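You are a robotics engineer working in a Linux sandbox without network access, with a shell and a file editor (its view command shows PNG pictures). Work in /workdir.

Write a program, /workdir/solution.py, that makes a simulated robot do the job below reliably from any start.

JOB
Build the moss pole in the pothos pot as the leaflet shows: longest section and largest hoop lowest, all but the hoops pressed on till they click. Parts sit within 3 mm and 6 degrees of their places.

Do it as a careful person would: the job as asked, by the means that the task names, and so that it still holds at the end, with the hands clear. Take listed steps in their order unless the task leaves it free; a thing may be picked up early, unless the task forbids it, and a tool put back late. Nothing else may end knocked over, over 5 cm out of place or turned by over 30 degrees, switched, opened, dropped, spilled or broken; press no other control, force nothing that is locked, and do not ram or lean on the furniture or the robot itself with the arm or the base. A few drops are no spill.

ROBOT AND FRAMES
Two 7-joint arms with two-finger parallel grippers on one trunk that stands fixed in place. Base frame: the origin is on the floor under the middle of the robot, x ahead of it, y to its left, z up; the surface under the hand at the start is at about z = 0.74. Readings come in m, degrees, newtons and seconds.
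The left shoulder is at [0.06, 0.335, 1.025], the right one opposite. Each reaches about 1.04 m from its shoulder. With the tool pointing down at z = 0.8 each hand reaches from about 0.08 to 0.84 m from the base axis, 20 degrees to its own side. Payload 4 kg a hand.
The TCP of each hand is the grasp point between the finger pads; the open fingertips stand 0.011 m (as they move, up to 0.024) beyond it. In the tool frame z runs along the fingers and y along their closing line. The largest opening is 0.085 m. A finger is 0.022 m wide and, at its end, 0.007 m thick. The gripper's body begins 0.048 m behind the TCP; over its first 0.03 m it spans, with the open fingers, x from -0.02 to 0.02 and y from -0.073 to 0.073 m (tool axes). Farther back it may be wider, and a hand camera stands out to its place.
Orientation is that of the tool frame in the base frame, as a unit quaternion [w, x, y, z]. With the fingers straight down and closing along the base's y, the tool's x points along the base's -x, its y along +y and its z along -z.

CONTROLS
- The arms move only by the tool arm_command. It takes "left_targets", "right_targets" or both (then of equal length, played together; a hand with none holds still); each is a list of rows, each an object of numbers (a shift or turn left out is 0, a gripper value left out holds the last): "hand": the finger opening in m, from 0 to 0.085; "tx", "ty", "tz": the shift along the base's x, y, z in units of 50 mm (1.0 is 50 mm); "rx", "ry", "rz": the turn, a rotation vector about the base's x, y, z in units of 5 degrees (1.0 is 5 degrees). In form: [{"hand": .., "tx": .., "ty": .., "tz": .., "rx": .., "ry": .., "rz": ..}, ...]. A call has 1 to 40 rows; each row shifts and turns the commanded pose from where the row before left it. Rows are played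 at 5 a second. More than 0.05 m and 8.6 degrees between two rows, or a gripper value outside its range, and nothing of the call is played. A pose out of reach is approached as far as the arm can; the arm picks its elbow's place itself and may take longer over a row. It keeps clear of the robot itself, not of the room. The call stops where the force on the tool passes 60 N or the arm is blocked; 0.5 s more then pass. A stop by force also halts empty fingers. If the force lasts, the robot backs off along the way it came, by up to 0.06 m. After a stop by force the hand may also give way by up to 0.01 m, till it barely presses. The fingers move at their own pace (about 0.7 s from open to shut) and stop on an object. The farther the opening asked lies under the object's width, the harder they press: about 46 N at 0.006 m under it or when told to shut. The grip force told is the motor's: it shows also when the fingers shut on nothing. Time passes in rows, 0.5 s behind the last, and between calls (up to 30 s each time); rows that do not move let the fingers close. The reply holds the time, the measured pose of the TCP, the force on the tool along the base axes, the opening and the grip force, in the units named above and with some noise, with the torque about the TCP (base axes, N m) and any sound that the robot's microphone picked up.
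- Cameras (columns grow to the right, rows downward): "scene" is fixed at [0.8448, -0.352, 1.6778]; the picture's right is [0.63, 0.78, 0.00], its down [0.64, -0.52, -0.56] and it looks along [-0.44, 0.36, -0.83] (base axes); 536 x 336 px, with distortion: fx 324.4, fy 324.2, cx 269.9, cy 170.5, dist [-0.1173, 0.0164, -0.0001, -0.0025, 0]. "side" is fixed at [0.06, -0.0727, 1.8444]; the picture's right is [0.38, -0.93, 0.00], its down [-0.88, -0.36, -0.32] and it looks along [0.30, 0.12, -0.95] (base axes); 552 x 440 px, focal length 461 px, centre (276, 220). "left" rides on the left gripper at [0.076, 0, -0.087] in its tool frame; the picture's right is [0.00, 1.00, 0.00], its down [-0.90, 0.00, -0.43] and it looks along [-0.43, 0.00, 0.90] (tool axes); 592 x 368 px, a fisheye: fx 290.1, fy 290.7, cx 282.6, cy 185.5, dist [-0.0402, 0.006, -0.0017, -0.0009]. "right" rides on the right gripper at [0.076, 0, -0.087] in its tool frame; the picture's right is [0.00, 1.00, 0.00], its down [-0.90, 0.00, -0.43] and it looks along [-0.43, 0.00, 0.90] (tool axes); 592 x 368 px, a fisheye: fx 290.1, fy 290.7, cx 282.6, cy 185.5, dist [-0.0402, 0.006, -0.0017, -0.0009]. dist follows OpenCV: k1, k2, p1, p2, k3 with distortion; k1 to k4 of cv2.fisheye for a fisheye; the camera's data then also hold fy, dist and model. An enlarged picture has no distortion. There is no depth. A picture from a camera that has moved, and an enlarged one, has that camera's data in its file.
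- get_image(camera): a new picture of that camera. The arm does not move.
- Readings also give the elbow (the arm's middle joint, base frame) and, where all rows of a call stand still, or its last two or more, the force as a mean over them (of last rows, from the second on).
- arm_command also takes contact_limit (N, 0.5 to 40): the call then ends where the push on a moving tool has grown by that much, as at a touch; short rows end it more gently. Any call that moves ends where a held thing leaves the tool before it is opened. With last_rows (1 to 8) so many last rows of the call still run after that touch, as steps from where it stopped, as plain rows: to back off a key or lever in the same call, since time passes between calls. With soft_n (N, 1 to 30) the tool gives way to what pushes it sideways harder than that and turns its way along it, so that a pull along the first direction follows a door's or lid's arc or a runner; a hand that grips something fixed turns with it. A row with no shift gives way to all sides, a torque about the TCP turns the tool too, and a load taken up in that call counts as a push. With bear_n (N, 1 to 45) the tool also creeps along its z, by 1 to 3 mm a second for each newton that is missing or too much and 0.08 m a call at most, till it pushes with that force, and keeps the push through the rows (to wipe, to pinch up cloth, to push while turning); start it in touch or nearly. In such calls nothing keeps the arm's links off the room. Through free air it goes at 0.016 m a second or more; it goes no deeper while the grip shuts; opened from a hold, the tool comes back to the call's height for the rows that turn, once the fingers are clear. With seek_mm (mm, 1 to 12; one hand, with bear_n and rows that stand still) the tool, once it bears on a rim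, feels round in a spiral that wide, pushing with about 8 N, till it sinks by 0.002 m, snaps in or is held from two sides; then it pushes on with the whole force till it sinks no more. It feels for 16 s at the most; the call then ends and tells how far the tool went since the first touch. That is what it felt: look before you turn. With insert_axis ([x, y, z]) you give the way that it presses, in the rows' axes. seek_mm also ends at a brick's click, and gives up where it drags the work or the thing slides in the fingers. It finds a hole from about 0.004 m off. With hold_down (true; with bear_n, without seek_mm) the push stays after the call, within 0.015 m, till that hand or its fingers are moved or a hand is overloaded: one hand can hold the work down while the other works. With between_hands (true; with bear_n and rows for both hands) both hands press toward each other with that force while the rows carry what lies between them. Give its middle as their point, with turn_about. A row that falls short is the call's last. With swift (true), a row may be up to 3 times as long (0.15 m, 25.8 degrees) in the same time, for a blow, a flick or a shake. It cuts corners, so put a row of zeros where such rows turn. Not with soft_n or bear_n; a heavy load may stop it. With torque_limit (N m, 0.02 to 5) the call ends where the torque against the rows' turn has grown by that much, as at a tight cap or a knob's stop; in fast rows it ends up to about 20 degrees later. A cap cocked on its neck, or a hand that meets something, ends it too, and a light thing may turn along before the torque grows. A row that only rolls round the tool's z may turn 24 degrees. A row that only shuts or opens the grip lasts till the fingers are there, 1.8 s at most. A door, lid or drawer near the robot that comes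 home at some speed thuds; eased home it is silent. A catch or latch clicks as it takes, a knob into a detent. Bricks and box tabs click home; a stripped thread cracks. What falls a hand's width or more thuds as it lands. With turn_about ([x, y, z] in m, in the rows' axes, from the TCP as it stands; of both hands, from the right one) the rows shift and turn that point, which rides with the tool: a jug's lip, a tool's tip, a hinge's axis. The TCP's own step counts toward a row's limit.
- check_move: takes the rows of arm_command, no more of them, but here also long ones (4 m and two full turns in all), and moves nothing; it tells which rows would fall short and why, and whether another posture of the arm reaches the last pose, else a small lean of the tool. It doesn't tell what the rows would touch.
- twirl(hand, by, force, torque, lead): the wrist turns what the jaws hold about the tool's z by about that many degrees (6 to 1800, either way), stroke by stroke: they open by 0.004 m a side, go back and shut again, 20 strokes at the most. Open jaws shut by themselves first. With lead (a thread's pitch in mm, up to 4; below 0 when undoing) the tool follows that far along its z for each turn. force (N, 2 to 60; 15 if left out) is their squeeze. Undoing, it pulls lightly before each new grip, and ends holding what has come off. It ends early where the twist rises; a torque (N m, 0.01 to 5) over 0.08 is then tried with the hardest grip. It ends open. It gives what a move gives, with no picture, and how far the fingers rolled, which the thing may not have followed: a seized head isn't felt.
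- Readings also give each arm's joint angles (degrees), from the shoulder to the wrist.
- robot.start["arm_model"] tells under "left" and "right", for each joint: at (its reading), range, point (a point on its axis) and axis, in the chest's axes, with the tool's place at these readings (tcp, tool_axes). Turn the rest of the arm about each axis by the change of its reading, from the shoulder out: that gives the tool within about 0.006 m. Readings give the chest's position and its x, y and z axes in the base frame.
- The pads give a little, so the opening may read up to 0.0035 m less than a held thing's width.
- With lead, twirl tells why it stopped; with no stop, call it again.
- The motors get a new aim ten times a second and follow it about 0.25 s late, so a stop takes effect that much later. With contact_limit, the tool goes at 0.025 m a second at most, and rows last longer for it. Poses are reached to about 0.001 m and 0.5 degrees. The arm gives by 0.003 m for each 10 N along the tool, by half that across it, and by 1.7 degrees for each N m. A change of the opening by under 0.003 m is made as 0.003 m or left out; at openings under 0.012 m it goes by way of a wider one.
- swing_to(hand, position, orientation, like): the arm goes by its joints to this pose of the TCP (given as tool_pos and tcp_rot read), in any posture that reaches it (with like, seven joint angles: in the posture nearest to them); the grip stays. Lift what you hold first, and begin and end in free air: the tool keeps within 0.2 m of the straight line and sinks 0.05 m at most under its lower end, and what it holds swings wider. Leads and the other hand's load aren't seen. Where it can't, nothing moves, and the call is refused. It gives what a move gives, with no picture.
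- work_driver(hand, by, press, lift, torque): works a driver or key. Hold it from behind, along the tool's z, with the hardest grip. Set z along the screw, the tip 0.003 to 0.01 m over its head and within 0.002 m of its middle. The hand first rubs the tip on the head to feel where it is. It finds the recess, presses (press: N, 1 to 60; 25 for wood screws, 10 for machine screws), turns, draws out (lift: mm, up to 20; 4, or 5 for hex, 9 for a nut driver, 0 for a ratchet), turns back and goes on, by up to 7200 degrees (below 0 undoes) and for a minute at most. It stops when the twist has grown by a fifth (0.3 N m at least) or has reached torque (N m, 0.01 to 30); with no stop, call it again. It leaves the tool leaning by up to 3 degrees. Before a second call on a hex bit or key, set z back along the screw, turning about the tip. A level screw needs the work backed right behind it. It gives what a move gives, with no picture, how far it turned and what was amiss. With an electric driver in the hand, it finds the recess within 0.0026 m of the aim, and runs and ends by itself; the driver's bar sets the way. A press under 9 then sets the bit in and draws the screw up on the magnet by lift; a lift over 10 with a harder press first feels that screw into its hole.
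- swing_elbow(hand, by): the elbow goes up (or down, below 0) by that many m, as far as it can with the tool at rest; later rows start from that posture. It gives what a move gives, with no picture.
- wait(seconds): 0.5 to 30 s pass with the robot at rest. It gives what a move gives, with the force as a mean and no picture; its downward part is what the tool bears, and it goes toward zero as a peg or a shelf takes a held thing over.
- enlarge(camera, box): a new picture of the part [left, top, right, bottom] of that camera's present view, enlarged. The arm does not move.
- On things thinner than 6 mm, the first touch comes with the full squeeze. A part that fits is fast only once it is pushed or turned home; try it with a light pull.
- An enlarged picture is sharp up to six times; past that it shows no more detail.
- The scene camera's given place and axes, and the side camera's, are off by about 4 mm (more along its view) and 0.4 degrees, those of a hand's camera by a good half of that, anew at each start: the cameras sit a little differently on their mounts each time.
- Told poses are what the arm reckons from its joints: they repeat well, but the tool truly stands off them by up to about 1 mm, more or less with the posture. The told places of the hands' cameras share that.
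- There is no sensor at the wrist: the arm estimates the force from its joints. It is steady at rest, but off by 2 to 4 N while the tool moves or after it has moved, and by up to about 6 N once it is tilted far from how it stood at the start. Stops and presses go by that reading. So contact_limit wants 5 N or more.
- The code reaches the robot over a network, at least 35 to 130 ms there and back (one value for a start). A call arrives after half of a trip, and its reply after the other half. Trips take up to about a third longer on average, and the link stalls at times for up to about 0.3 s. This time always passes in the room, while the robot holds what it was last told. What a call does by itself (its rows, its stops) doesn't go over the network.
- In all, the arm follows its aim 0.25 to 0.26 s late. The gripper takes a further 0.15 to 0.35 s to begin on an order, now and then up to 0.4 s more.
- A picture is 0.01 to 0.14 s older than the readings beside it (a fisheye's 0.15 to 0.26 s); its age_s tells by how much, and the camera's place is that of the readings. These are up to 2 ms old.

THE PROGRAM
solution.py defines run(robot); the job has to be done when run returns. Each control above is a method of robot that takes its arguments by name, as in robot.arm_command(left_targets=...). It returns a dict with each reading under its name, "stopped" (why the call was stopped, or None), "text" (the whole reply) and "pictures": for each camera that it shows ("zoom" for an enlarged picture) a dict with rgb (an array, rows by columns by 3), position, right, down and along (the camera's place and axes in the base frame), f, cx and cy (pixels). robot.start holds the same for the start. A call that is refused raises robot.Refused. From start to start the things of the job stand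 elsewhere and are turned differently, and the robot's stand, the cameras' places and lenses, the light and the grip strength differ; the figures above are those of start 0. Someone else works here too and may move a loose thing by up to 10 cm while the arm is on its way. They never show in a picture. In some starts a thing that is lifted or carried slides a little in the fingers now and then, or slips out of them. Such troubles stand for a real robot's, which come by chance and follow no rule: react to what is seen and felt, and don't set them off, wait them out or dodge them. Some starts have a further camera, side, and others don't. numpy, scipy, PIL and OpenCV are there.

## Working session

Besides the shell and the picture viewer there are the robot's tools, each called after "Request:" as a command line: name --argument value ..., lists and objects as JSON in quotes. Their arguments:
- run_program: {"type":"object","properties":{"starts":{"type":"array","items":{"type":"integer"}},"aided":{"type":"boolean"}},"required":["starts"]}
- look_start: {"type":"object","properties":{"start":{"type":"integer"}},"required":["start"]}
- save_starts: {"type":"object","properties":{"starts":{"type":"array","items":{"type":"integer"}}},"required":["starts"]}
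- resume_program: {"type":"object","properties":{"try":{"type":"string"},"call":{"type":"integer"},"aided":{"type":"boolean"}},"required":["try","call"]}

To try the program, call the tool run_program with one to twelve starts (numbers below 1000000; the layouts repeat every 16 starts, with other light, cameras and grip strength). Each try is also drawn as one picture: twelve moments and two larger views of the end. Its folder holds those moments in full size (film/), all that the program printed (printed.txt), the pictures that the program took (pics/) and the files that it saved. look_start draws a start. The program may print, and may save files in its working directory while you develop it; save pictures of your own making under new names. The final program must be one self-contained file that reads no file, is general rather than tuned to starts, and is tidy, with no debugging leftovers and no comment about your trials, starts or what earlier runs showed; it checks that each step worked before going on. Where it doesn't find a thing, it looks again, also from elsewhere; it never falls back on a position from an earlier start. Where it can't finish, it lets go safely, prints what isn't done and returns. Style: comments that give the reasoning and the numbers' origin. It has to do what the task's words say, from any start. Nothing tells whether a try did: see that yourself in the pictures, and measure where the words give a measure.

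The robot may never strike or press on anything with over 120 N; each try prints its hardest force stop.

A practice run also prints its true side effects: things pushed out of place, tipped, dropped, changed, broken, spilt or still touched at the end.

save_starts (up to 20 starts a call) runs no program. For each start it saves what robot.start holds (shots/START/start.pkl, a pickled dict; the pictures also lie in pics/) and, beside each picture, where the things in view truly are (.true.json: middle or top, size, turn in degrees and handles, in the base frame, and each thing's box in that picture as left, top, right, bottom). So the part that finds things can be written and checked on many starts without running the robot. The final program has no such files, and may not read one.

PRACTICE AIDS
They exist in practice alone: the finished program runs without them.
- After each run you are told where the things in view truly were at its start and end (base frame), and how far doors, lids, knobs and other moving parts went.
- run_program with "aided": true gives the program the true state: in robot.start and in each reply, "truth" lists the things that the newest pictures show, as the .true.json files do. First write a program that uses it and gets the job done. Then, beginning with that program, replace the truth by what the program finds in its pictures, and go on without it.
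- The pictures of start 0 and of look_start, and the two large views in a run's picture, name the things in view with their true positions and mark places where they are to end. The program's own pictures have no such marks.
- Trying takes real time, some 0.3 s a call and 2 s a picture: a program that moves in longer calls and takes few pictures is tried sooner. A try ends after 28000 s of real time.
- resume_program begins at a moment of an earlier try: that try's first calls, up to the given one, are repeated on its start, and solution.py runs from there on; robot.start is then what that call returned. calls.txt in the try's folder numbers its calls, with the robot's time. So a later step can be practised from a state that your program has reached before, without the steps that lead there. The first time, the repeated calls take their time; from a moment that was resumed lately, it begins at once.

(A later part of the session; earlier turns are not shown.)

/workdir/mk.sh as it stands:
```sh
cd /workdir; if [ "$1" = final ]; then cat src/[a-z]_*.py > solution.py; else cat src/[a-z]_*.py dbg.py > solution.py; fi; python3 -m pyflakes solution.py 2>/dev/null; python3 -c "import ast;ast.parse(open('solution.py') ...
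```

Request:
resume_program --try "029_start25" --call 192

```text
start 25: the program ran to its end; ended at 2903 s after 1326 calls; force stops 0; side effects: none; picture: runs/031_start25/film.png
truly, at the start (base frame, m): potted pothos middle [0.541, 0.136, 0.815], turned -101.0 degrees; large hoop middle [0.619, -0.096, 0.756], turned 117.0 degrees; medium hoop middle [0.568, -0.243, 0.756], turned -92.0 degrees; small hoop middle [0.451, -0.062, 0.756], turned -75.0 degrees; black stake middle [0.622, 0.313, 0.772], turned -95.0 degrees; long coir section middle [0.464, 0.51, 0.772], turned 92.0 degrees; medium coir section middle [0.46, 0.571, 0.771], turned -120.0 degrees; short coir section middle [0.34, 0.523, 0.772], turned -117.0 degrees; white drip cup middle [0.414, -0.185, 0.775], turned -92.0 degrees; yellow lid middle [0.38, -0.28, 0.756], turned -151.0 degrees; left pole parts board middle [0.478, 0.44, 0.768], turned -88.0 degrees; right pole parts board middle [0.5, -0.163, 0.744], turned -92.0 degrees; pole leaflet middle [0.817, 0.171, 0.873], turned -89.0 degrees
truly, at the end (base frame, m): potted pothos middle [0.541, 0.136, 0.815], turned -101.0 degrees; large hoop middle [0.517, 0.131, 0.923], turned -166.0 degrees; medium hoop middle [0.517, 0.131, 0.999], turned 75.0 degrees; small hoop middle [0.518, 0.132, 1.058], turned -165.0 degrees; black stake middle [0.518, 0.131, 0.817], turned -138.0 degrees; long coir section middle [0.518, 0.131, 0.891], turned 174.0 degrees; medium coir section middle [0.518, 0.131, 0.977], turned -138.0 degrees; short coir section middle [0.518, 0.131, 1.044], turned -171.0 degrees; white drip cup middle [0.518, 0.131, 1.092], turned 24.0 degrees; yellow lid middle [0.472, -0.084, 0.756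], turned 43.0 degrees; left pole parts board middle [0.478, 0.44, 0.768], turned -88.0 degrees; right pole parts board middle [0.5, -0.163, 0.744], turned -92.0 degrees
truly, parts that move: brown carton right bottom flap turns from 90 (shut) to 0 (open) degrees: -0 at the start, -0 to -0 on the way, -0 at the end; brown carton right wall turns from 90 (shut) to 0 (open) degrees: 2 at the start, 2 to 2 on the way, 2 at the end; brown carton back bottom flap turns from 90 (shut) to 0 (open) degrees: 0 at the start, 0 to 0 on the way, 0 at the end; brown carton back wall turns from 90 (shut) to 0 (open) degrees: 178 at the start, 178 to 178 on the way, 178 at the end; brown carton right top flap turns from 90 (shut) to 0 (open) degrees: -0 at the start, -0 to -0 on the way, -0 at the end
lid: the lid is no longer where it was
Not done: lid
```

```bash
cd /workdir; sh mk.sh; awk '/> inspect cup/{f=1} f' runs/031_start25/log.txt | grep -vE "find F|> inspect|> lay_down|< take" | cut -c1-150 | head -70; tail -3 runs/031_start25/calls.txt
```

```text
1421.9 #731 < inspect [365.8, -294.6, 765.7] tilt 72.5
1421.9 #731 < choose_pick right m0.1 w48 slack14 th90v tilt18 exit0
1432.8 #736   last F53 sup 0.55 [-0.4, -0.2, -0.2]
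1443.4 #743 > set_on cup
1460.1 #757 < measure_seat [517.1, 133.0, 1065.0] tilt 0.0
1475.4 #771 < lower (np.True_, [-0.3, -0.3, 1.6])
1475.4 #771 > let_go ('[517.0, 132.9, 1066.6] tilt 0.3', [3.0, 3.8, 4.8])
1487.7 #782 < set_on (True, '[517.0, 132.9, 1066.6] tilt 0.2')
1487.7 #782 > press cup
1510.7 #794   ! arm_command row 5 (left hand): TOUCH None [('left', [-0.3, -2.7, 0.6], 0.0)]
1519.7 #805   ! arm_command  snap [('left', [-1.0, -1.5, 30.0], 0.0)]
1521.3 #806 < press (None, '[517.0, 132.9, 1066.6] tilt 0.2')
1544.5 #820 < inspect [419.5, -213.2, 762.9] tilt 178.9
1544.5 #820 < choose_pick STAGE right m-0.7 w56 slack14 th120v tilt59 exit45
1558.7 #827   last F60 sup 0.62 [0.6, -1.3, 0.9]
1609.7 #838   ! arm_command row 22 (right hand): TOUCH None [('right', [2.2, 2.9, -0.1], 0.056)]
1609.7 #838 > let_go ('[364.5, 222.7, 754.8] tilt 179.7', [2.2, 2.9, -0.1])
1612.5 #840 < lay_down (None, '[364.5, 222.7, 754.8] tilt 179.7')
1643.5 #856 < inspect [364.5, 222.7, 757.2] tilt 177.7
1643.5 #856 < choose_pick STAGE right m-0.8 w56 slack14 th120v tilt58 exit0
1674.8 #869   last F62 sup 0.25 [-1.4, 0.7, 0.1]
1674.8 #869 SETBACK the lid is no longer where it was
1674.8 #869 > survey 
1768.9 #948 < survey ({'lid': [363.9, 221.4, 749.2], 'pot': [518.2, 133.5, 741.0], 'stake': [518.2, 133.5, 783.1], 'long section': [517.9, 133.7, 837.
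1799.6 #959 < inspect [364.5, 222.3, 754.5] tilt 178.2
1799.6 #959 < choose_pick STAGE right m-1.1 w56 slack14 th120v tilt62 exit0
1829.3 #971   last F64 sup 0.57 [-1.6, 0.3, 0.0]
1886.3 #985   ! arm_command row 22 (right hand): TOUCH None [('right', [3.8, 3.6, 0.0], 0.0552)]
1886.3 #985 > let_go ('[508.4, -65.3, 764.3] tilt 179.8', [3.8, 3.6, 0.0])
1889.2 #987 < lay_down (None, '[508.4, -65.3, 764.3] tilt 179.8')
1915.5 #1001 < inspect [506.7, -66.0, 763.1] tilt 179.8
1915.5 #1001 < choose_pick STAGE right m-0.6 w56 slack14 th120v tilt60 exit0
1935.4 #1009   last F66 sup 0.66 [-1.0, 0.3, 0.5]
1982.1 #1018   ! arm_command row 22 (right hand): TOUCH None [('right', [1.4, 2.1, 0.6], 0.0552)]
1982.1 #1018 > let_go ('[453.8, -47.8, 764.1] tilt 179.9', [1.4, 2.1, 0.6])
1984.9 #1020 < lay_down (None, '[453.8, -47.8, 764.1] tilt 179.9')
2017.3 #1035 < inspect [454.2, -48.5, 762.7] tilt 179.2
2017.3 #1035 < choose_pick STAGE left m-0.7 w56 slack14 th120v tilt59 exit0
2036.1 #1040   !REFUSED swing_to swing_to was refused: it found no way there; nothing moved [63.0, 31.0, 1.0, 88.0, 90.0, 111.0, -133.0] [495.9, 111.7
2046.8 #1047   last F68 sup 0.62 [2.1, -0.6, 1.0]
2093.8 #1056   ! arm_command row 22 (left hand): TOUCH None [('left', [1.1, -7.7, -1.5], 0.0557)]
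2093.8 #1056 > let_go ('[454.6, -47.9, 763.5] tilt 179.9', [1.1, -7.7, -1.5])
2096.6 #1058 < lay_down (None, '[454.6, -47.9, 763.5] tilt 179.9')
2136.9 #1074 < inspect [452.6, -46.8, 762.7] tilt 179.5
2136.9 #1074 < choose_pick STAGE right m-0.6 w56 slack14 th120v tilt60 exit0
2160.0 #1083   last F70 sup 0.66 [-0.3, 0.2, 0.8]
2224.7 #1096   ! arm_command row 22 (right hand): TOUCH None [('right', [-0.3, 2.0, 0.3], 0.0552)]
2224.7 #1096 > let_go ('[418.2, -47.7, 763.4] tilt 180.0', [-0.3, 2.0, 0.3])
2228.3 #1098 < lay_down (None, '[418.2, -47.7, 763.4] tilt 180.0')
2266.8 #1113 < inspect [417.3, -46.0, 763.1] tilt 178.5
2266.8 #1113 < choose_pick STAGE left m-0.6 w56 slack14 th120v tilt59 exit0
2289.7 #1122   last F72 sup 0.61 [1.5, -1.0, 0.8]
2337.7 #1131   ! arm_command row 22 (left hand): TOUCH None [('left', [-1.3, -4.3, -1.3], 0.0552)]
2337.7 #1131 > let_go ('[526.6, -84.9, 763.9] tilt 179.7', [-1.3, -4.3, -1.3])
2340.5 #1133 < lay_down (None, '[526.6, -84.9, 763.9] tilt 179.7')
2378.4 #1148 < inspect [524.0, -82.4, 763.0] tilt 179.7
2378.4 #1148 < choose_pick STAGE right m-0.6 w56 slack14 th120v tilt60 exit60
2388.4 #1154   last F74 sup 0.62 [0.8, -0.7, 0.5]
2449.5 #1168 > let_go ('[508.0, -83.4, 763.5] tilt 180.0', [1.4, 3.4, 5.0])
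2452.7 #1170 < lay_down (None, '[508.0, -83.4, 763.5] tilt 180.0')
2482.3 #1185 < inspect [507.7, -83.6, 762.7] tilt 179.7
2482.3 #1185 < choose_pick STAGE right m-0.7 w56 slack14 th120v tilt60 exit0
2504.2 #1194   last F76 sup 0.65 [-0.4, 0.5, 0.8]
2558.8 #1206   ! arm_command row 22 (right hand): TOUCH None [('right', [2.7, 3.3, 0.8], 0.0552)]
2558.8 #1206 > let_go ('[453.9, -47.7, 763.5] tilt 179.4', [2.7, 3.3, 0.8])
2561.6 #1208 < lay_down (None, '[453.9, -47.7, 763.5] tilt 179.4')
2595.8 #1223 < inspect [453.0, -48.3, 762.9] tilt 179.4
2595.8 #1223 < choose_pick STAGE right m-0.5 w56 slack14 th120v tilt60 exit0
2618.5 #1232   last F78 sup 0.66 [-0.5, 0.3, 0.7]
2657.9 #1239   ! arm_command row 22 (right hand): TOUCH None [('right', [-0.4, 2.5, -0.2], 0.0552)]
1514 2893.1 s swing_to
1515 2898.0 s swing_to
1516 2902.7 s swing_to
```

```bash
cd /workdir; wc -l src/*; cat mk.sh; cat src/i_plan*
```

```text
  106 src/a_head.py
  140 src/b_parts.py
   52 src/c_list.py
  105 src/d_body.py
  256 src/e_pic.py
  286 src/f_survey.py
   50 src/g_room.py
  286 src/h_hands.py
  195 src/i_plan.py
  377 src/j_job.py
 1853 total
cd /workdir; if [ "$1" = final ]; then cat src/[a-z]_*.py > solution.py; else cat src/[a-z]_*.py dbg.py > solution.py; fi; python3 -m pyflakes solution.py 2>/dev/null; python3 -c "import ast;ast.parse(open('solution.py').read())"


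# ---------------------------------------------------------------- choosing grasps

PAD_HALF = 0.011     # half a finger's width
PAD_OVER = 0.012     # how far the fingertips pass the point where they cross a part's axis
APPROACH = 0.06      # the straight way in to a part, and out with it
HOVER = 0.035        # a part's foot waits this far above the pole's top

Pick = namedtuple("Pick", "merit hand grip hold way_out")


def hold_for(grip, lean, side, roll):
    """The tool's pose in the part's frame. It leans from the axis towards the heading roll
    and closes across it; side is 1 with the camera towards the part's top, else -1."""
    z, a = -leaning(lean, roll), np.radians(lean)
    height = grip.low + PAD_OVER * abs(np.cos(a)) + PAD_HALF * np.sin(a)
    return Pose(UP * height + z * (PAD_OVER - tip_reach(grip.width)),
                axes(z, side * leaning(lean - 90, roll)))


def way(tool, direction, first, last):
    """Poses along a straight move, so close together that no leaf passes between them."""
    return [tool.shifted(direction * distance)
            for distance in np.linspace(first, last, int(abs(last - first) / 0.021) + 2)]


class Planner:
    """Finds ways to take one part and bring it to its seat on the pole.

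    whim is the weight of chance in the choices; raised after a setback, it keeps the same
    failing choice from coming up again and again.
    """

    def __init__(self, hands, part, seat, pole_top, whim):
        self.hands, self.room, self.part, self.seat = hands, hands.room, part, seat
        self.rise = pole_top + HOVER - seat.p[2]
        self.points = self.room.points(without=part.name)
        self.chance = lambda: whim * hands.rng.random()
        self.settings = {}

    def _around(self, place):
        return self.points[np.linalg.norm((self.points - place)[:, :2], axis=1) < 0.36]

    def in_sight(self, grip, hold):
        """Whether the hand's camera sees half the outline of the part so held. With less,
        its tilt in the fingers cannot be told."""
        points, _, _, behind, ahead = self.part.solid.contour(hold.outer(CAMERA_AT), 3 * MM)
        outline = hold.inner(points[(behind == ANY) | (ahead == ANY)])
        return hand_hides(CAMERA_AT, outline, grip.width, None).mean() < 0.5

    def ease_on_pole(self, hand, grip, seated):
        """How easily the hand comes down to its pose at the seat, and opens there."""
        points = self._around(self.seat.p)
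        return self.hands.ease(hand, way(seated, UP, self.part.short, self.rise + 0.02),
                               points[points[:, 2] > seated.p[2] - 0.15], grip.width + grip.slack,
                               gap=0.015)

    def setting(self, hand, grip, hold):
        """The easiest way to lower the part so held onto the pole: (ease, tool at the seat)."""
        arm, best = self.hands.arms[hand], (0.0, 0.0, None)
        for yaw in np.arange(0, 360, 15) if self.in_sight(grip, hold) else []:
            tool = Pose(self.seat.p, turn(UP, yaw)) @ hold
            ease = self.ease_on_pole(hand, grip, tool)
            if ease > 0:
                spare = arm.spare(arm.posture(tool.shifted(UP * self.part.short)))
                best = max(best, (ease * (1 + spare / 300 - self.chance() / 4), ease, tool),
                           key=lambda option: option[0])
        return best[1:]

    def _grasps(self, pose):
        """All grasps worth trying on the part as it lies, the most liked first."""
        part, grasps = self.part, []
        # A hand that reaches across the body crowds the other arm and the pole.
        across = {"left": -pose.p[1], "right": pose.p[1]}
        liking = {hand: -2.5 * max(across[hand], 0) - self.chance() for hand in HANDS}
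        for (rank, grip), side in itertools.product(enumerate(part.grips), (1, -1)):
            for lean, roll in itertools.product(grip.leans, np.arange(0, 360, 15)):
                hold = hold_for(grip, lean, side, roll)
                R = pose.R @ hold.R
                off_spokes = abs(np.sin(np.radians(roll))) if part.solid.ring is not None else 0
                if R[2, 2] > -0.4 or abs(R[2, 1]) > 0.55 or off_spokes > 0.55:
                    continue
                # Best are level jaws, and a camera that sees the part from its side. Held from
                # its foot, a part cannot be laid down the right way up.
                sight = angle(hold.outer(CAMERA_AT) - UP * grip.low, UP)
                fondness = (0.5 * ramp(sight, 10, 35) - 0.15 * rank - abs(R[2, 1])
                            - 0.3 * off_spokes - lean / 300 - ramp(lean, 120, 170) - self.chance())
                grasps += [(Pick(fondness + liking[hand], hand, grip, hold, None), (hand, rank, lean, side))
                           for hand in HANDS]
        return sorted(grasps, key=lambda grasp: -grasp[0].merit)

    def _exit(self, hand, tool, hold, width, points):
        """The straight way out with the part: upwards if that is clear, else slantwise.
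        What touches the part from below or beside does not count."""
        pose = tool @ hold.inverse()
        solid = self.part.solid
        touching = (solid.distance(pose.inner(points)) < 8 * MM) & (
            points[:, 2] < solid.span(pose)[:, 2].max())
        best = (0.0, None)
        for direction in (UP, -tool.z, *(leaning(45, towards) for towards in range(0, 360, 45))):
            ease = self.hands.ease(hand, way(tool, direction, 0.02, APPROACH + 0.02),
                                   points[~touching], width, (solid, hold.inverse()), 8 * MM)
            best = max(best, (ease, direction), key=lambda option: option[0])
            if ease > 0.5:
                break
        return best

    def pick(self, pose, onto_pole=True, enough=np.inf):
        """The best grasp on the part at a pose, if need be one that also sets it on; or None.
        Each stage that is not wholly easy lowers a grasp's merit."""
        points, best = self._around(pose.p), None
        for (merit, hand, grip, hold, _), kind in self._grasps(pose):
            if best and best.merit > min(enough, merit):
                break
            if onto_pole and self.settings.get(kind, 1) < 0.3:
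                continue
            tool = pose @ hold
            eases = [self.hands.ease(hand, way(tool, -tool.z, 0, APPROACH), points,
                                     grip.width + grip.slack, gap=0.01)]
            if onto_pole and eases[0] > 0.25:
                if kind not in self.settings:
                    self.settings[kind] = self.setting(hand, grip, hold)[0]
                eases.append(self.settings[kind])
            if min(eases) <= 0.25 or (best and merit + np.log(eases).sum() < best.merit):
                continue
            ease, way_out = self._exit(hand, tool, hold, grip.width, points)
            eases += [ease, self.hands.ease(hand, [tool], points, grip.width, gap=6 * MM)]
            if min(eases) > 0.25 and (not best or merit + np.log(eases).sum() > best.merit):
                best = Pick(merit + np.log(eases).sum(), hand, grip, hold, way_out)
        return best

    def parking(self, hand, grip, hold):
        """The tool pose that lays the part so held on flat, free ground, turned so that it
        can be taken from there onto the pole; or None."""
        best = (-np.inf, None)
        for tilt in self.part.rests:
            if best[0] < -1.5:
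                best = max(best, self._parking_at(tilt, hand, grip, hold), key=lambda option: option[0])
        return best[1]

    def _parking_at(self, tilt, hand, grip, hold):
        """For one way of lying: the merit of the grasp that would follow, and the tool pose."""
        ground, solid, rng = self.room.ground, self.part.solid, self.hands.rng
        resting = [Pose(np.zeros(3), axes(leaning(tilt, 0)) @ turn(UP, roll)) for roll in range(0, 360, 5)]
        resting = min(resting, key=lambda pose: (pose @ hold).z[2])
        skin = resting.outer(solid.skin)
        resting = resting.shifted(-np.r_[resting.along(solid.height / 2)[:2], skin[:, 2].min()])
        size = np.linalg.norm(resting.outer(solid.skin)[:, :2], axis=1).max()

        places = ground.all_places(0.0)[::6, ::6].reshape(-1, 3)
        places[:, 2] = self.room.floor(places)
        free = cKDTree(self.points[:, :2]).query(places[:, :2])[0] - size
        # Well back from the table's edge, since a round part may roll.
        fit_to_use = ((ground.at(ground.to_edge, places) > size * 0.8) & (free > 0.015)
                      & (places @ ground.front[0] > ground.front[1] + size + 0.04)
                      & (places[:, 2] <= BOARD_Z))
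        rank = (np.minimum(free, 0.07) - 0.15 * np.linalg.norm(places - self.seat.p, axis=1)
                + 0.01 * rng.random(len(places)))
        best, tried = (-np.inf, None), 0
        for place in places[fit_to_use][np.argsort(-rank[fit_to_use])][::3]:
            for yaw in rng.permutation(np.arange(0, 360, 30))[:6]:
                pose = Pose(place, turn(UP, yaw)) @ resting
                tool = pose @ hold
                path = way(tool, -tool.z, APPROACH, 0) + way(tool, UP, 0.02, APPROACH)
                if self.hands.ease(hand, path, self._around(place), grip.width + grip.slack, gap=0.01) < 0.5:
                    continue
                onward = self.pick(pose, enough=-0.3)
                best = max(best, (onward.merit if onward else -9, tool), key=lambda option: option[0])
                tried += 1
                if best[0] > -0.3 or tried > 60 or (tried > 20 and best[0] > -1.5):
                    return best
        return best

    def pressing(self, pose):
        """The hand and the tool pose that put the shut fingertips on the part; or None.
        A leaning tool presses with the lower edge of its tips: on the axis, or in a hollow
        just so far off it that the fingers are as clear of one wall as of the other."""
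        hands, part, options = self.hands, self.part, []
        covered = np.linalg.norm((self.points - pose.p)[:, :2], axis=1) < 0.012    # the spigot in it
        points = self.points[(self.points[:, 2] > pose.p[2] - 0.05) & ~covered]
        depth = part.fitted.height - part.press
        for hand, lean, yaw in itertools.product(HANDS, (0, 10, -10, 18, -18, 26, -26), range(0, 360, 30)):
            R = axes(-leaning(lean, yaw), leaning(lean + 90, yaw))
            edge = [np.sign(lean) * (PAD_HALF - MM), 0, tip_reach(0)]
            tool = Pose(pose.along(part.press) - R @ edge, R)
            if depth > MM:
                across = np.sign(lean) * (PAD_HALF - MM) * np.cos(np.radians(lean))
                tool = tool.shifted(heading(yaw) * (across - depth / 2 * np.tan(np.radians(lean))))
            ease = hands.ease(hand, way(tool, UP, -5 * MM, 0.05), points, 0.0)
            if ease > 0.25:
                effort = np.abs(hands.arms[hand].posture(tool) - hands.joints(hand)).max()
                slant = abs(lean) / (15 if depth > MM else 60)
                options.append((ease - slant - effort / 1000 - self.chance() / 4, hand, tool))
        return max(options, key=lambda option: option[0])[1:] if options else None
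```

```bash
cd /workdir; cat src/j_job*; cat t16.py
```

```text
# ---------------------------------------------------------------- the job

# The survey: camera rows (x, lean of the view outwards) and each hand's columns (y). Every
# place on the table then shows in about six views from 0.46 m.
ROWS = ((0.38, -15), (0.47, -12), (0.56, -3), (0.65, 8))
COLUMNS = {"right": (-0.33, -0.17, -0.01), "left": (0.14, 0.32, 0.5)}
FULL_PRESS = 52.0    # N; push fits take up to 45 N, and moves stop by themselves at 60 N
ATTEMPTS = 12        # for each part


class Job:
    def __init__(self, robot):
        self.room = Room()
        self.hands = Hands(robot, self.room)
        self.built = [POTHOS]
        self.surveys = 0
        self.in_doubt = True       # whether the room has to be surveyed anew
        self.holding = None        # (hand, grip) while a part is in the fingers
        self.tries_left = 0        # at setting the part on with the present hold
        self.clicks_before = 0     # the count before the part at hand came onto the pole
        self.setbacks = 0          # with the part at hand

    # ---- looking

    def pose_of(self, part):
        return self.room.things[part.name][1]

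    def seat(self):
        """Where the next part belongs."""
        return Pose(self.pose_of(self.built[-1]).along(self.built[-1].seat), np.eye(3))

    def planner(self, part):
        top = self.built[-1]
        return Planner(self.hands, part, self.seat(), self.pose_of(top).p[2] + top.fitted.height,
                       0.05 + 0.2 * self.setbacks)

    def sweep(self, hand, height):
        """The hand's pictures of its half of the table. Each survey looks from other places."""
        hands, views, pad_views = self.hands, [], []
        shift = np.array([0.025, 0.04, 0]) * (0, 1, -1)[self.surveys % 3]
        points = self.room.points(cell=8 * MM)
        hands.rest(other_hand(hand))
        for row, (x, lean) in enumerate(ROWS):
            for y in COLUMNS[hand][::(-1) ** row]:
                tool = tool_for_camera(shift + [x, y, height], -leaning(-lean, 0), EX)
                if hands.ease(hand, [tool], points, hands.opening(hand), hands.load[hand]) <= 0:
                    continue
                hands.travel(hand, tool)
                views.append(hands.photo(hand))
                if self.room.ground is None and row == 2:    # here the pads show against the table
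                    pad_views.append(hands.photo(hand, tool.outer(OpenPads.contour(CAMERA_AT, 0)[0])))
        if pad_views:
            hands.calibrate(hand, views, pad_views)
        return [hands.develop(hand, view.lens, view) for view in views]

    def survey(self, part):
        """Find the pot, the loose parts and all that is in the way."""
        room, height = self.room, 1.2
        if room.ground is not None:    # the fingertips hang 0.125 m under the camera
            height = max(height, self.pose_of(self.built[-1]).p[2] + 0.23)
        views = {hand: self.sweep(hand, height) for hand in COLUMNS}
        self.surveys += 1
        plans = {hand: [Plan(view) for view in views[hand]] for hand in HANDS}
        ground = Ground(plans["left"] + plans["right"])
        loose = [p for p in PARTS if p not in self.built and not (self.holding and p is part)]
        found = spot_all(ground, views["left"] + views["right"], [POTHOS] + loose, room.things)
        things = {p.name: (p.solid, found[p.name].pose) for p in loose if p.name in found}
        known = {built.name: room.things[built.name] for built in self.built if room.things}
        if not known and POTHOS.name not in found:
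            raise Setback("the pot is not to be seen")
        # Where the pot still stands as it did, the close looks at the pole are the better ones.
        if POTHOS.name in found and not (known and np.linalg.norm(
                (found[POTHOS.name].pose.p - self.pose_of(POTHOS).p)[:2]) < 8 * MM):
            foot = np.r_[found[POTHOS.name].pose.p[:2], TABLE_Z]
            for built in self.built:
                known[built.name] = (built.fitted, Pose(foot, np.eye(3)))
                foot = foot + UP * built.seat
        things.update(known)
        room.things, room.ground, room.wall = things, ground, ground.wall
        room.clutter = clutter_points(plans, ground, things)
        room.surveyed = max(0.92, *(np.hypot(*pose.p[:2]) + 0.1 for _, pose in things.values()))
        if not self.holding and part.name not in things:    # then it may be on the pole
            things[part.name] = (part.fitted, self.seat())
        self.in_doubt = False

    def lost(self, what):
        self.in_doubt = True
        return Setback(what)

    def measure(self, part, solid, hand, turns, nearest):
        """Set a thing's pose in the room right. The tool is turned in the first of the given
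        ways that shows it well; if it is not found, in the next best as well."""
        hands, pose, options, pictures = self.hands, self.pose_of(part), [], []
        for rank, R in enumerate(turns):
            shown, tools = hands.vantages(hand, R, part.name, solid, pose, nearest)
            options.append((shown * 0.97 ** rank, tools))
            if shown > 0.65:
                break
        for _, tools in sorted(options, key=lambda option: -option[0])[:2]:
            for tool in tools:
                hands.travel(hand, tool)
                pictures.append(hands.photo(hand, solid.span(pose)))
            found = find(solid, pose, pictures, part.support, upright=part in self.built)
            if found is not None:
                if solid.ring is not None:
                    found = along_spokes(solid, found, pictures)
                if 180 in part.tilts and part not in self.built:    # which way up is it?
                    found = max((fit(solid, guess, pictures, 6 * MM)
                                 for guess in (found, solid.overturned(found))),
                                key=lambda result: result.detail).pose
                self.room.things[part.name] = (solid, found)
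                return
        raise self.lost("the %s is not where it should be" % part.name)

    def inspect(self, part):
        """Measure a thing from close above, with the hand on its side."""
        hands, (solid, pose) = self.hands, self.room.things[part.name]
        hand = "left" if pose.p[1] > 0 else "right"
        hands.rest(other_hand(hand))
        away = np.degrees(np.arctan2(*(pose.p - hands.arms[hand].shoulder)[1::-1]))
        turns = [tool_for_camera(pose.p, -leaning(lean, away), heading(away + yaw)).R
                 for lean in (0, 20, -20, -45) for yaw in (0, 50, -50, 90, -90, 180)]
        self.measure(part, solid, hand, turns, 0.21)

    def look_at_pole(self, hand, R, part):
        """Measure a part on the pole with the tool's axes at R, or else nodded about the
        closing line: the camera's error along that line then stays the same."""
        nods = (0, 20, -20, 40, -40, 60, -60, 80, -80)
        self.measure(part, part.fitted, hand, [R @ turn(EY, by) for by in nods], 0.15)

    def check_hold(self, part):
        """Measure how the part sits in the fingers. Returns how far its foot has shifted."""
        hands, (hand, grip), solid = self.hands, self.holding, part.solid
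        before, tool, usual = hands.load[hand][1], hands.tool(hand), 0.8 * part.support
        now = find(solid, before, [hands.photo(hand, solid.span(tool @ before)).in_hand()], usual)
        if now is None and hands.opening(hand) > 6 * MM:    # it may have swivelled between the pads
            pads = Pose(UP * (tip_reach(grip.width) - PAD_OVER), np.eye(3))
            guesses = [Pose(pads.p, turn(EY, by)) @ pads.inverse() @ before for by in range(-90, 91, 15)]
            view = hands.photo(hand, np.concatenate([solid.span(tool @ g) for g in guesses])).in_hand()
            best = max((fit(solid, g, [view], 0.012) for g in guesses), key=lambda result: result.support)
            now = find(solid, best.pose, [view], usual)
        if now is None:
            raise Setback("the %s does not show in the fingers" % part.name)
        hands.load[hand] = (solid, now)
        return np.linalg.norm(now.p - before.p)

    # ---- taking and putting down

    def choose_pick(self, part, pose):
        """A grasp, and whether it is to set the part on. Where none serves well for that, the
        part is first laid down elsewhere.

        The survey makes things up to 10 mm too fat. Where they seem to shut the part in,
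        the nearest of their points are left out, and the hand feels its way there.
        """
        room = self.room
        footprint = cKDTree(pose.outer(part.solid.skin)[:, :2])
        for doubt in (0, 0.012, 0.02, 0.03):
            room.clutter = room.clutter[(footprint.query(room.clutter[:, :2])[0] >= doubt)
                                        | (room.clutter[:, 2] > 0.81)]
            planner = self.planner(part)
            direct, any_grasp = planner.pick(pose), planner.pick(pose, onto_pole=False)
            if direct and (any_grasp is None or direct.merit > any_grasp.merit - 1.5):
                return direct, True
            if any_grasp:
                return any_grasp, False
        raise self.lost("no room to grasp the %s" % part.name)

    def take(self, part):
        hands, pose = self.hands, self.pose_of(part)
        (_, hand, grip, hold, way_out), direct = self.choose_pick(part, pose)
        hands.rest(other_hand(hand))
        hands.set_opening(hand, grip.width + grip.slack)
        tool = pose @ hold
        hands.travel(hand, tool.shifted(-tool.z * APPROACH))
        # A last look, since the part may have been moved meanwhile.
        result = fit(part.solid, pose, [hands.photo(hand, part.solid.span(pose))], 5 * MM, MM, 1.5)
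        if result.support < 0.45 * part.support:
            raise self.lost("the %s is no longer where it was" % part.name)
        pose, tool = result.pose, result.pose @ hold
        hands.settle(hand, tool.shifted(-tool.z * 0.035))
        blocked = hands.glide(hand, tool, 5 * MM, contact_limit=TOUCH + 2)
        if not blocked or np.linalg.norm(hands.tool(hand).p - tool.p) < 3 * MM:
            hands.set_opening(hand, 0.0)
        if abs(hands.opening(hand) - grip.width) > 4 * MM:
            hands.set_opening(hand, grip.width + grip.slack)
            hands.glide(hand, tool.shifted(-tool.z * APPROACH))
            raise self.lost("the fingers did not get round the %s" % part.name)
        self.holding, self.tries_left = (hand, grip), 3 if direct else 0
        hands.load[hand] = (part.solid, hands.tool(hand).inverse() @ pose)
        del self.room.things[part.name]
        if hands.glide(hand, hands.tool(hand).shifted(way_out * (APPROACH + 0.02)), 0.01):
            raise Setback("lifting the %s was stopped" % part.name)

    def let_go(self, part, way_out):
        hands, (hand, grip) = self.hands, self.holding
        self.room.things[part.name] = (part.solid, hands.tool(hand) @ hands.load[hand][1])
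        hands.set_opening(hand, min(hands.opening(hand) + grip.slack, FULL_OPENING))
        self.holding = hands.load[hand] = None
        hands.glide(hand, hands.tool(hand).shifted(way_out * APPROACH), 0.012)

    def aim(self, hand, tool, target):
        """The tool pose, turned least from the given one, that brings the load to a target."""
        load = self.hands.load[hand][1]
        R = turn_onto(tool.R @ load.z, target.z) @ tool.R
        return Pose(target.p - R @ load.p, R)

    def lay_down(self, part):
        hands, (hand, grip) = self.hands, self.holding
        load = hands.load[hand][1]
        tool = self.planner(part).parking(hand, grip, load.inverse())
        if tool is None:
            raise self.lost("no free place for the %s" % part.name)
        hands.travel(hand, tool.shifted(UP * APPROACH))
        hands.glide(hand, tool.shifted(-UP * 4 * MM), 3 * MM, contact_limit=TOUCH - 2)
        self.let_go(part, -tool.z)

    # ---- building

    def measure_seat(self, hand, R):
        """The next part's seat, as the hand that carries it sees the pole's top."""
        top = self.built[-1]
        before = self.pose_of(top)
        self.look_at_pole(hand, R, top)
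        moved = self.pose_of(top).p - before.p
        for built in self.built[:-1]:
            self.room.things[built.name] = (built.fitted, self.pose_of(built).shifted(moved))
        if np.linalg.norm(moved) > 0.012:    # then its leaves are elsewhere too
            raise self.lost("the pot has been moved")
        return self.seat()

    def lower(self, part, hand, seated):
        """Lower the tool towards its pose at the seat. True if the part has slipped on."""
        hands = self.hands

        def is_on():    # on a rim the part stops 7 mm or more above where it should
            return hands.tool(hand).p[2] - seated.p[2] < part.short + 4.5 * MM

        self.clicks_before = hands.clicks
        hands.glide(hand, seated.shifted(UP * (part.short - MM)), 2.5 * MM, contact_limit=TOUCH)
        if not is_on():
            hands.call("arm_command", **{hand + "_targets": [{"tz": 0.0}] * 2},
                       bear_n=TOUCH, seek_mm=6, insert_axis=[0, 0, -1])
        return is_on() or self.clicked()

    def set_on(self, part):
        """Lower the held part onto the pole and let go. False if it cannot be, held so."""
        hands, (hand, grip) = self.hands, self.holding
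        planner = self.planner(part)
        self.check_hold(part)
        ease, tool = planner.setting(hand, grip, hands.load[hand][1].inverse())
        if ease < 0.12:
            return False
        seat = self.measure_seat(hand, tool.R)
        hands.travel(hand, self.aim(hand, tool, seat).shifted(UP * planner.rise))
        brink = planner.rise - HOVER + 6 * MM    # the foot is then 6 mm above the pole's top
        self.check_hold(part)
        for _ in range(3):    # till it has stopped sliding in the fingers
            seated = self.aim(hand, tool, seat)
            if planner.ease_on_pole(hand, grip, seated) <= 0:
                raise Setback("the %s has slid too far in the fingers" % part.name)
            hands.settle(hand, seated.shifted(UP * brink))
            if self.check_hold(part) < 0.7 * MM:
                break
        seated = self.aim(hand, tool, seat)
        hands.settle(hand, seated.shifted(UP * brink))
        if not self.lower(part, hand, seated):
            hands.glide(hand, hands.tool(hand).shifted(UP * HOVER), 0.01)
            raise Setback("the %s caught on the pole's top" % part.name)
        self.let_go(part, UP)
        self.room.things[part.name] = (part.fitted, seat)
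        self.look_at_pole(hand, seated.R, part)
        return True

    def sits_on_pole(self, part):
        """Whether the part has been seen upright on the pole, near enough to be pressed home.
        Beside its spigot or socket it would be 17 mm or more off the axis."""
        pose = self.pose_of(part)
        off = pose.p - self.seat().p
        return (np.hypot(*off[:2]) < 8 * MM and angle(pose.z, UP) < 6
                and -6 * MM < off[2] < part.short + 6 * MM)

    def clicked(self):
        return self.hands.clicks > self.clicks_before

    def press(self, part):
        """Press with the fingertips, harder by steps, till the part clicks."""
        hands = self.hands
        choice = self.planner(part).pressing(self.pose_of(part))
        if choice is None:
            raise self.lost("no hand gets at the %s's top" % part.name)
        hand, tool = choice
        hands.rest(other_hand(hand))
        hands.set_opening(hand, 0.0)
        hands.travel(hand, tool.shifted(UP * 0.05))
        hands.settle(hand, tool.shifted(UP * 8 * MM))
        unloaded = hands.force(hand)[2]
        hands.glide(hand, tool.shifted(-UP * (part.short + 6 * MM)), 3 * MM, contact_limit=TOUCH - 2)
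        for _ in range(24):    # arm and pole give about 1 mm for 2 N
            if self.clicked() or abs(hands.force(hand)[2] - unloaded) > FULL_PRESS:
                break
            if hands.glide(hand, hands.tool(hand).shifted(-UP * 2 * MM)):
                break
        hands.glide(hand, tool.shifted(UP * 0.05), 0.012)
        if not self.clicked():
            raise Setback("the %s did not click" % part.name)

    def step(self, part):
        """Do what the part needs next. True once it is home: a hoop when it is seen on the
        pole, any other part when it has clicked."""
        if self.in_doubt or not (self.holding or part.name in self.room.things):
            self.survey(part)
            if len(self.built) == 1 and not self.holding:
                self.inspect(POTHOS)
        if not self.holding:
            self.inspect(part)
            if not self.sits_on_pole(part):
                self.take(part)
        if self.holding:
            self.tries_left -= 1
            if self.tries_left < 0 or not self.set_on(part):
                self.lay_down(part)
                return False
        if part.press is None:
            return self.sits_on_pole(part)
        if self.sits_on_pole(part) and not self.clicked():
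            self.press(part)
        return self.clicked()

    def note_a_drop(self, part):
        if self.holding:
            hand = self.holding[0]
            self.hands.call("wait", seconds=1.0)
            if self.hands.opening(hand) < 6 * MM:
                below = np.r_[self.hands.tool(hand).p[:2], TABLE_Z]
                self.room.things[part.name] = (part.solid, Pose(below, np.eye(3)))
                self.holding = self.hands.load[hand] = None
                self.in_doubt = True

    def add(self, part):
        self.setbacks, self.clicks_before = 0, self.hands.clicks
        for _ in range(ATTEMPTS):
            try:
                home = self.step(part)
            except Setback as setback:
                print("%s: %s" % (part.name, setback))
                self.setbacks += 1
                self.note_a_drop(part)
                # What has clicked is fast: to take it up again would lift the pot.
                home = self.clicked() and not self.holding
            if home:
                self.room.things[part.name] = (part.fitted, self.seat())
                self.built.append(part)
                return True
        return False

    def withdraw(self, part):
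        """Put down what is still held, and take both hands away."""
        moves = [lambda: self.lay_down(part)] if self.holding else []
        for move in moves + [lambda hand=hand: self.hands.rest(hand) for hand in HANDS]:
            try:
                move()
            except Setback as setback:
                print("while withdrawing: %s" % setback)


def run(robot):
    job = Job(robot)
    for index, part in enumerate(PARTS):
        if not job.add(part):
            print("Not done: " + ", ".join(left.name for left in PARTS[index:]))
            break
    else:
        print("The moss pole is built.")
    job.withdraw(part)
# offline: parts moved at random by up to 10 cm; is there a chain of grasps onto the pole?
from t7 import *
def drop(room,solid,R,xy):
    skin=solid.skin@R.T;mid=R[:,2]*solid.height/2
    p=np.r_[xy-mid[:2],0.];P=skin+p
    fl=np.where(room.ground.at(ndimage.binary_erosion(room.ground.near_board),P),BOARD_Z,TABLE_Z)
    return Pose(p+UP*(fl-P[:,2]).max(),R)
def chain(job,part,pose,depth=0):
    room=job.room;room.things[part.name]=(part.solid,pose)
    try:k,direct=job.choose_pick(part,pose)
    except Setback:return 'FAIL nograsp'
    if direct:return desc(k,pose)
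    if depth==3:return 'FAIL loop'
    t=job.planner(part).parking(k.hand,k.grip,k.hold)
    if t is None:return 'STAGE '+desc(k,pose)+' FAIL nopark'
    return 'STAGE '+desc(k,pose)+' -> '+chain(job,part,t@k.hold.inverse(),depth+1)
def mkjob(s,idx,shift=None):
    room,H=setup(s);job=Job.__new__(Job);job.room,job.hands,job.built,job.setbacks=room,H,[POTHOS],1
    for p in PARTS[:idx]:room.things[p.name]=(p.fitted,job.seat());job.built.append(p)
    return job
def cases(s,reps):
    rng=np.random.default_rng(s)
    for idx,part in enumerate(PARTS):
        for rep in range(reps*(3 if idx==0 else 1)):
            job=mkjob(s,idx);room=job.room;pose=room.things[part.name][1];tree=cKDTree(room.points(without=part.name))
            for _ in range(200):
                xy=pose.along(part.solid.height/2)[:2]+heading(rng.uniform(0,360))[:2]*rng.uniform(0.05,0.1)
                tilt=(68.5,90,133)[rep%3] if idx==0 else 90 if abs(pose.z[2])<0.5 else 0
                yaw=np.degrees(np.arctan2(pose.z[1],pose.z[0]))+rng.uniform(-40,40)
                q=drop(room,part.solid,axes(leaning(tilt,yaw),heading(yaw+90)),xy);sk=q.outer(part.solid.skin)
                if tree.query(sk)[0].min()>0.008 and room.ground.at(room.ground.table,sk).all():break
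            else:continue
            room.surveyed=max(room.surveyed,np.hypot(*q.p[:2])+0.1)
            yield idx,rep,job,part,q
if __name__=='__main__':
    for s in map(int,sys.argv[2:]):
        for idx,rep,job,part,q in cases(s,int(sys.argv[1])):
            t0=time.time();r=chain(job,part,q)
            print(s,idx,rep,part.name,np.round(q.p,3),'tilt%.0f'%angle(q.z,UP),'pot%.3f'%np.linalg.norm((q.along(part.solid.height/2)-job.pose_of(POTHOS).p)[:2]),r,'%.0fs'%(time.time()-t0),flush=True)
```

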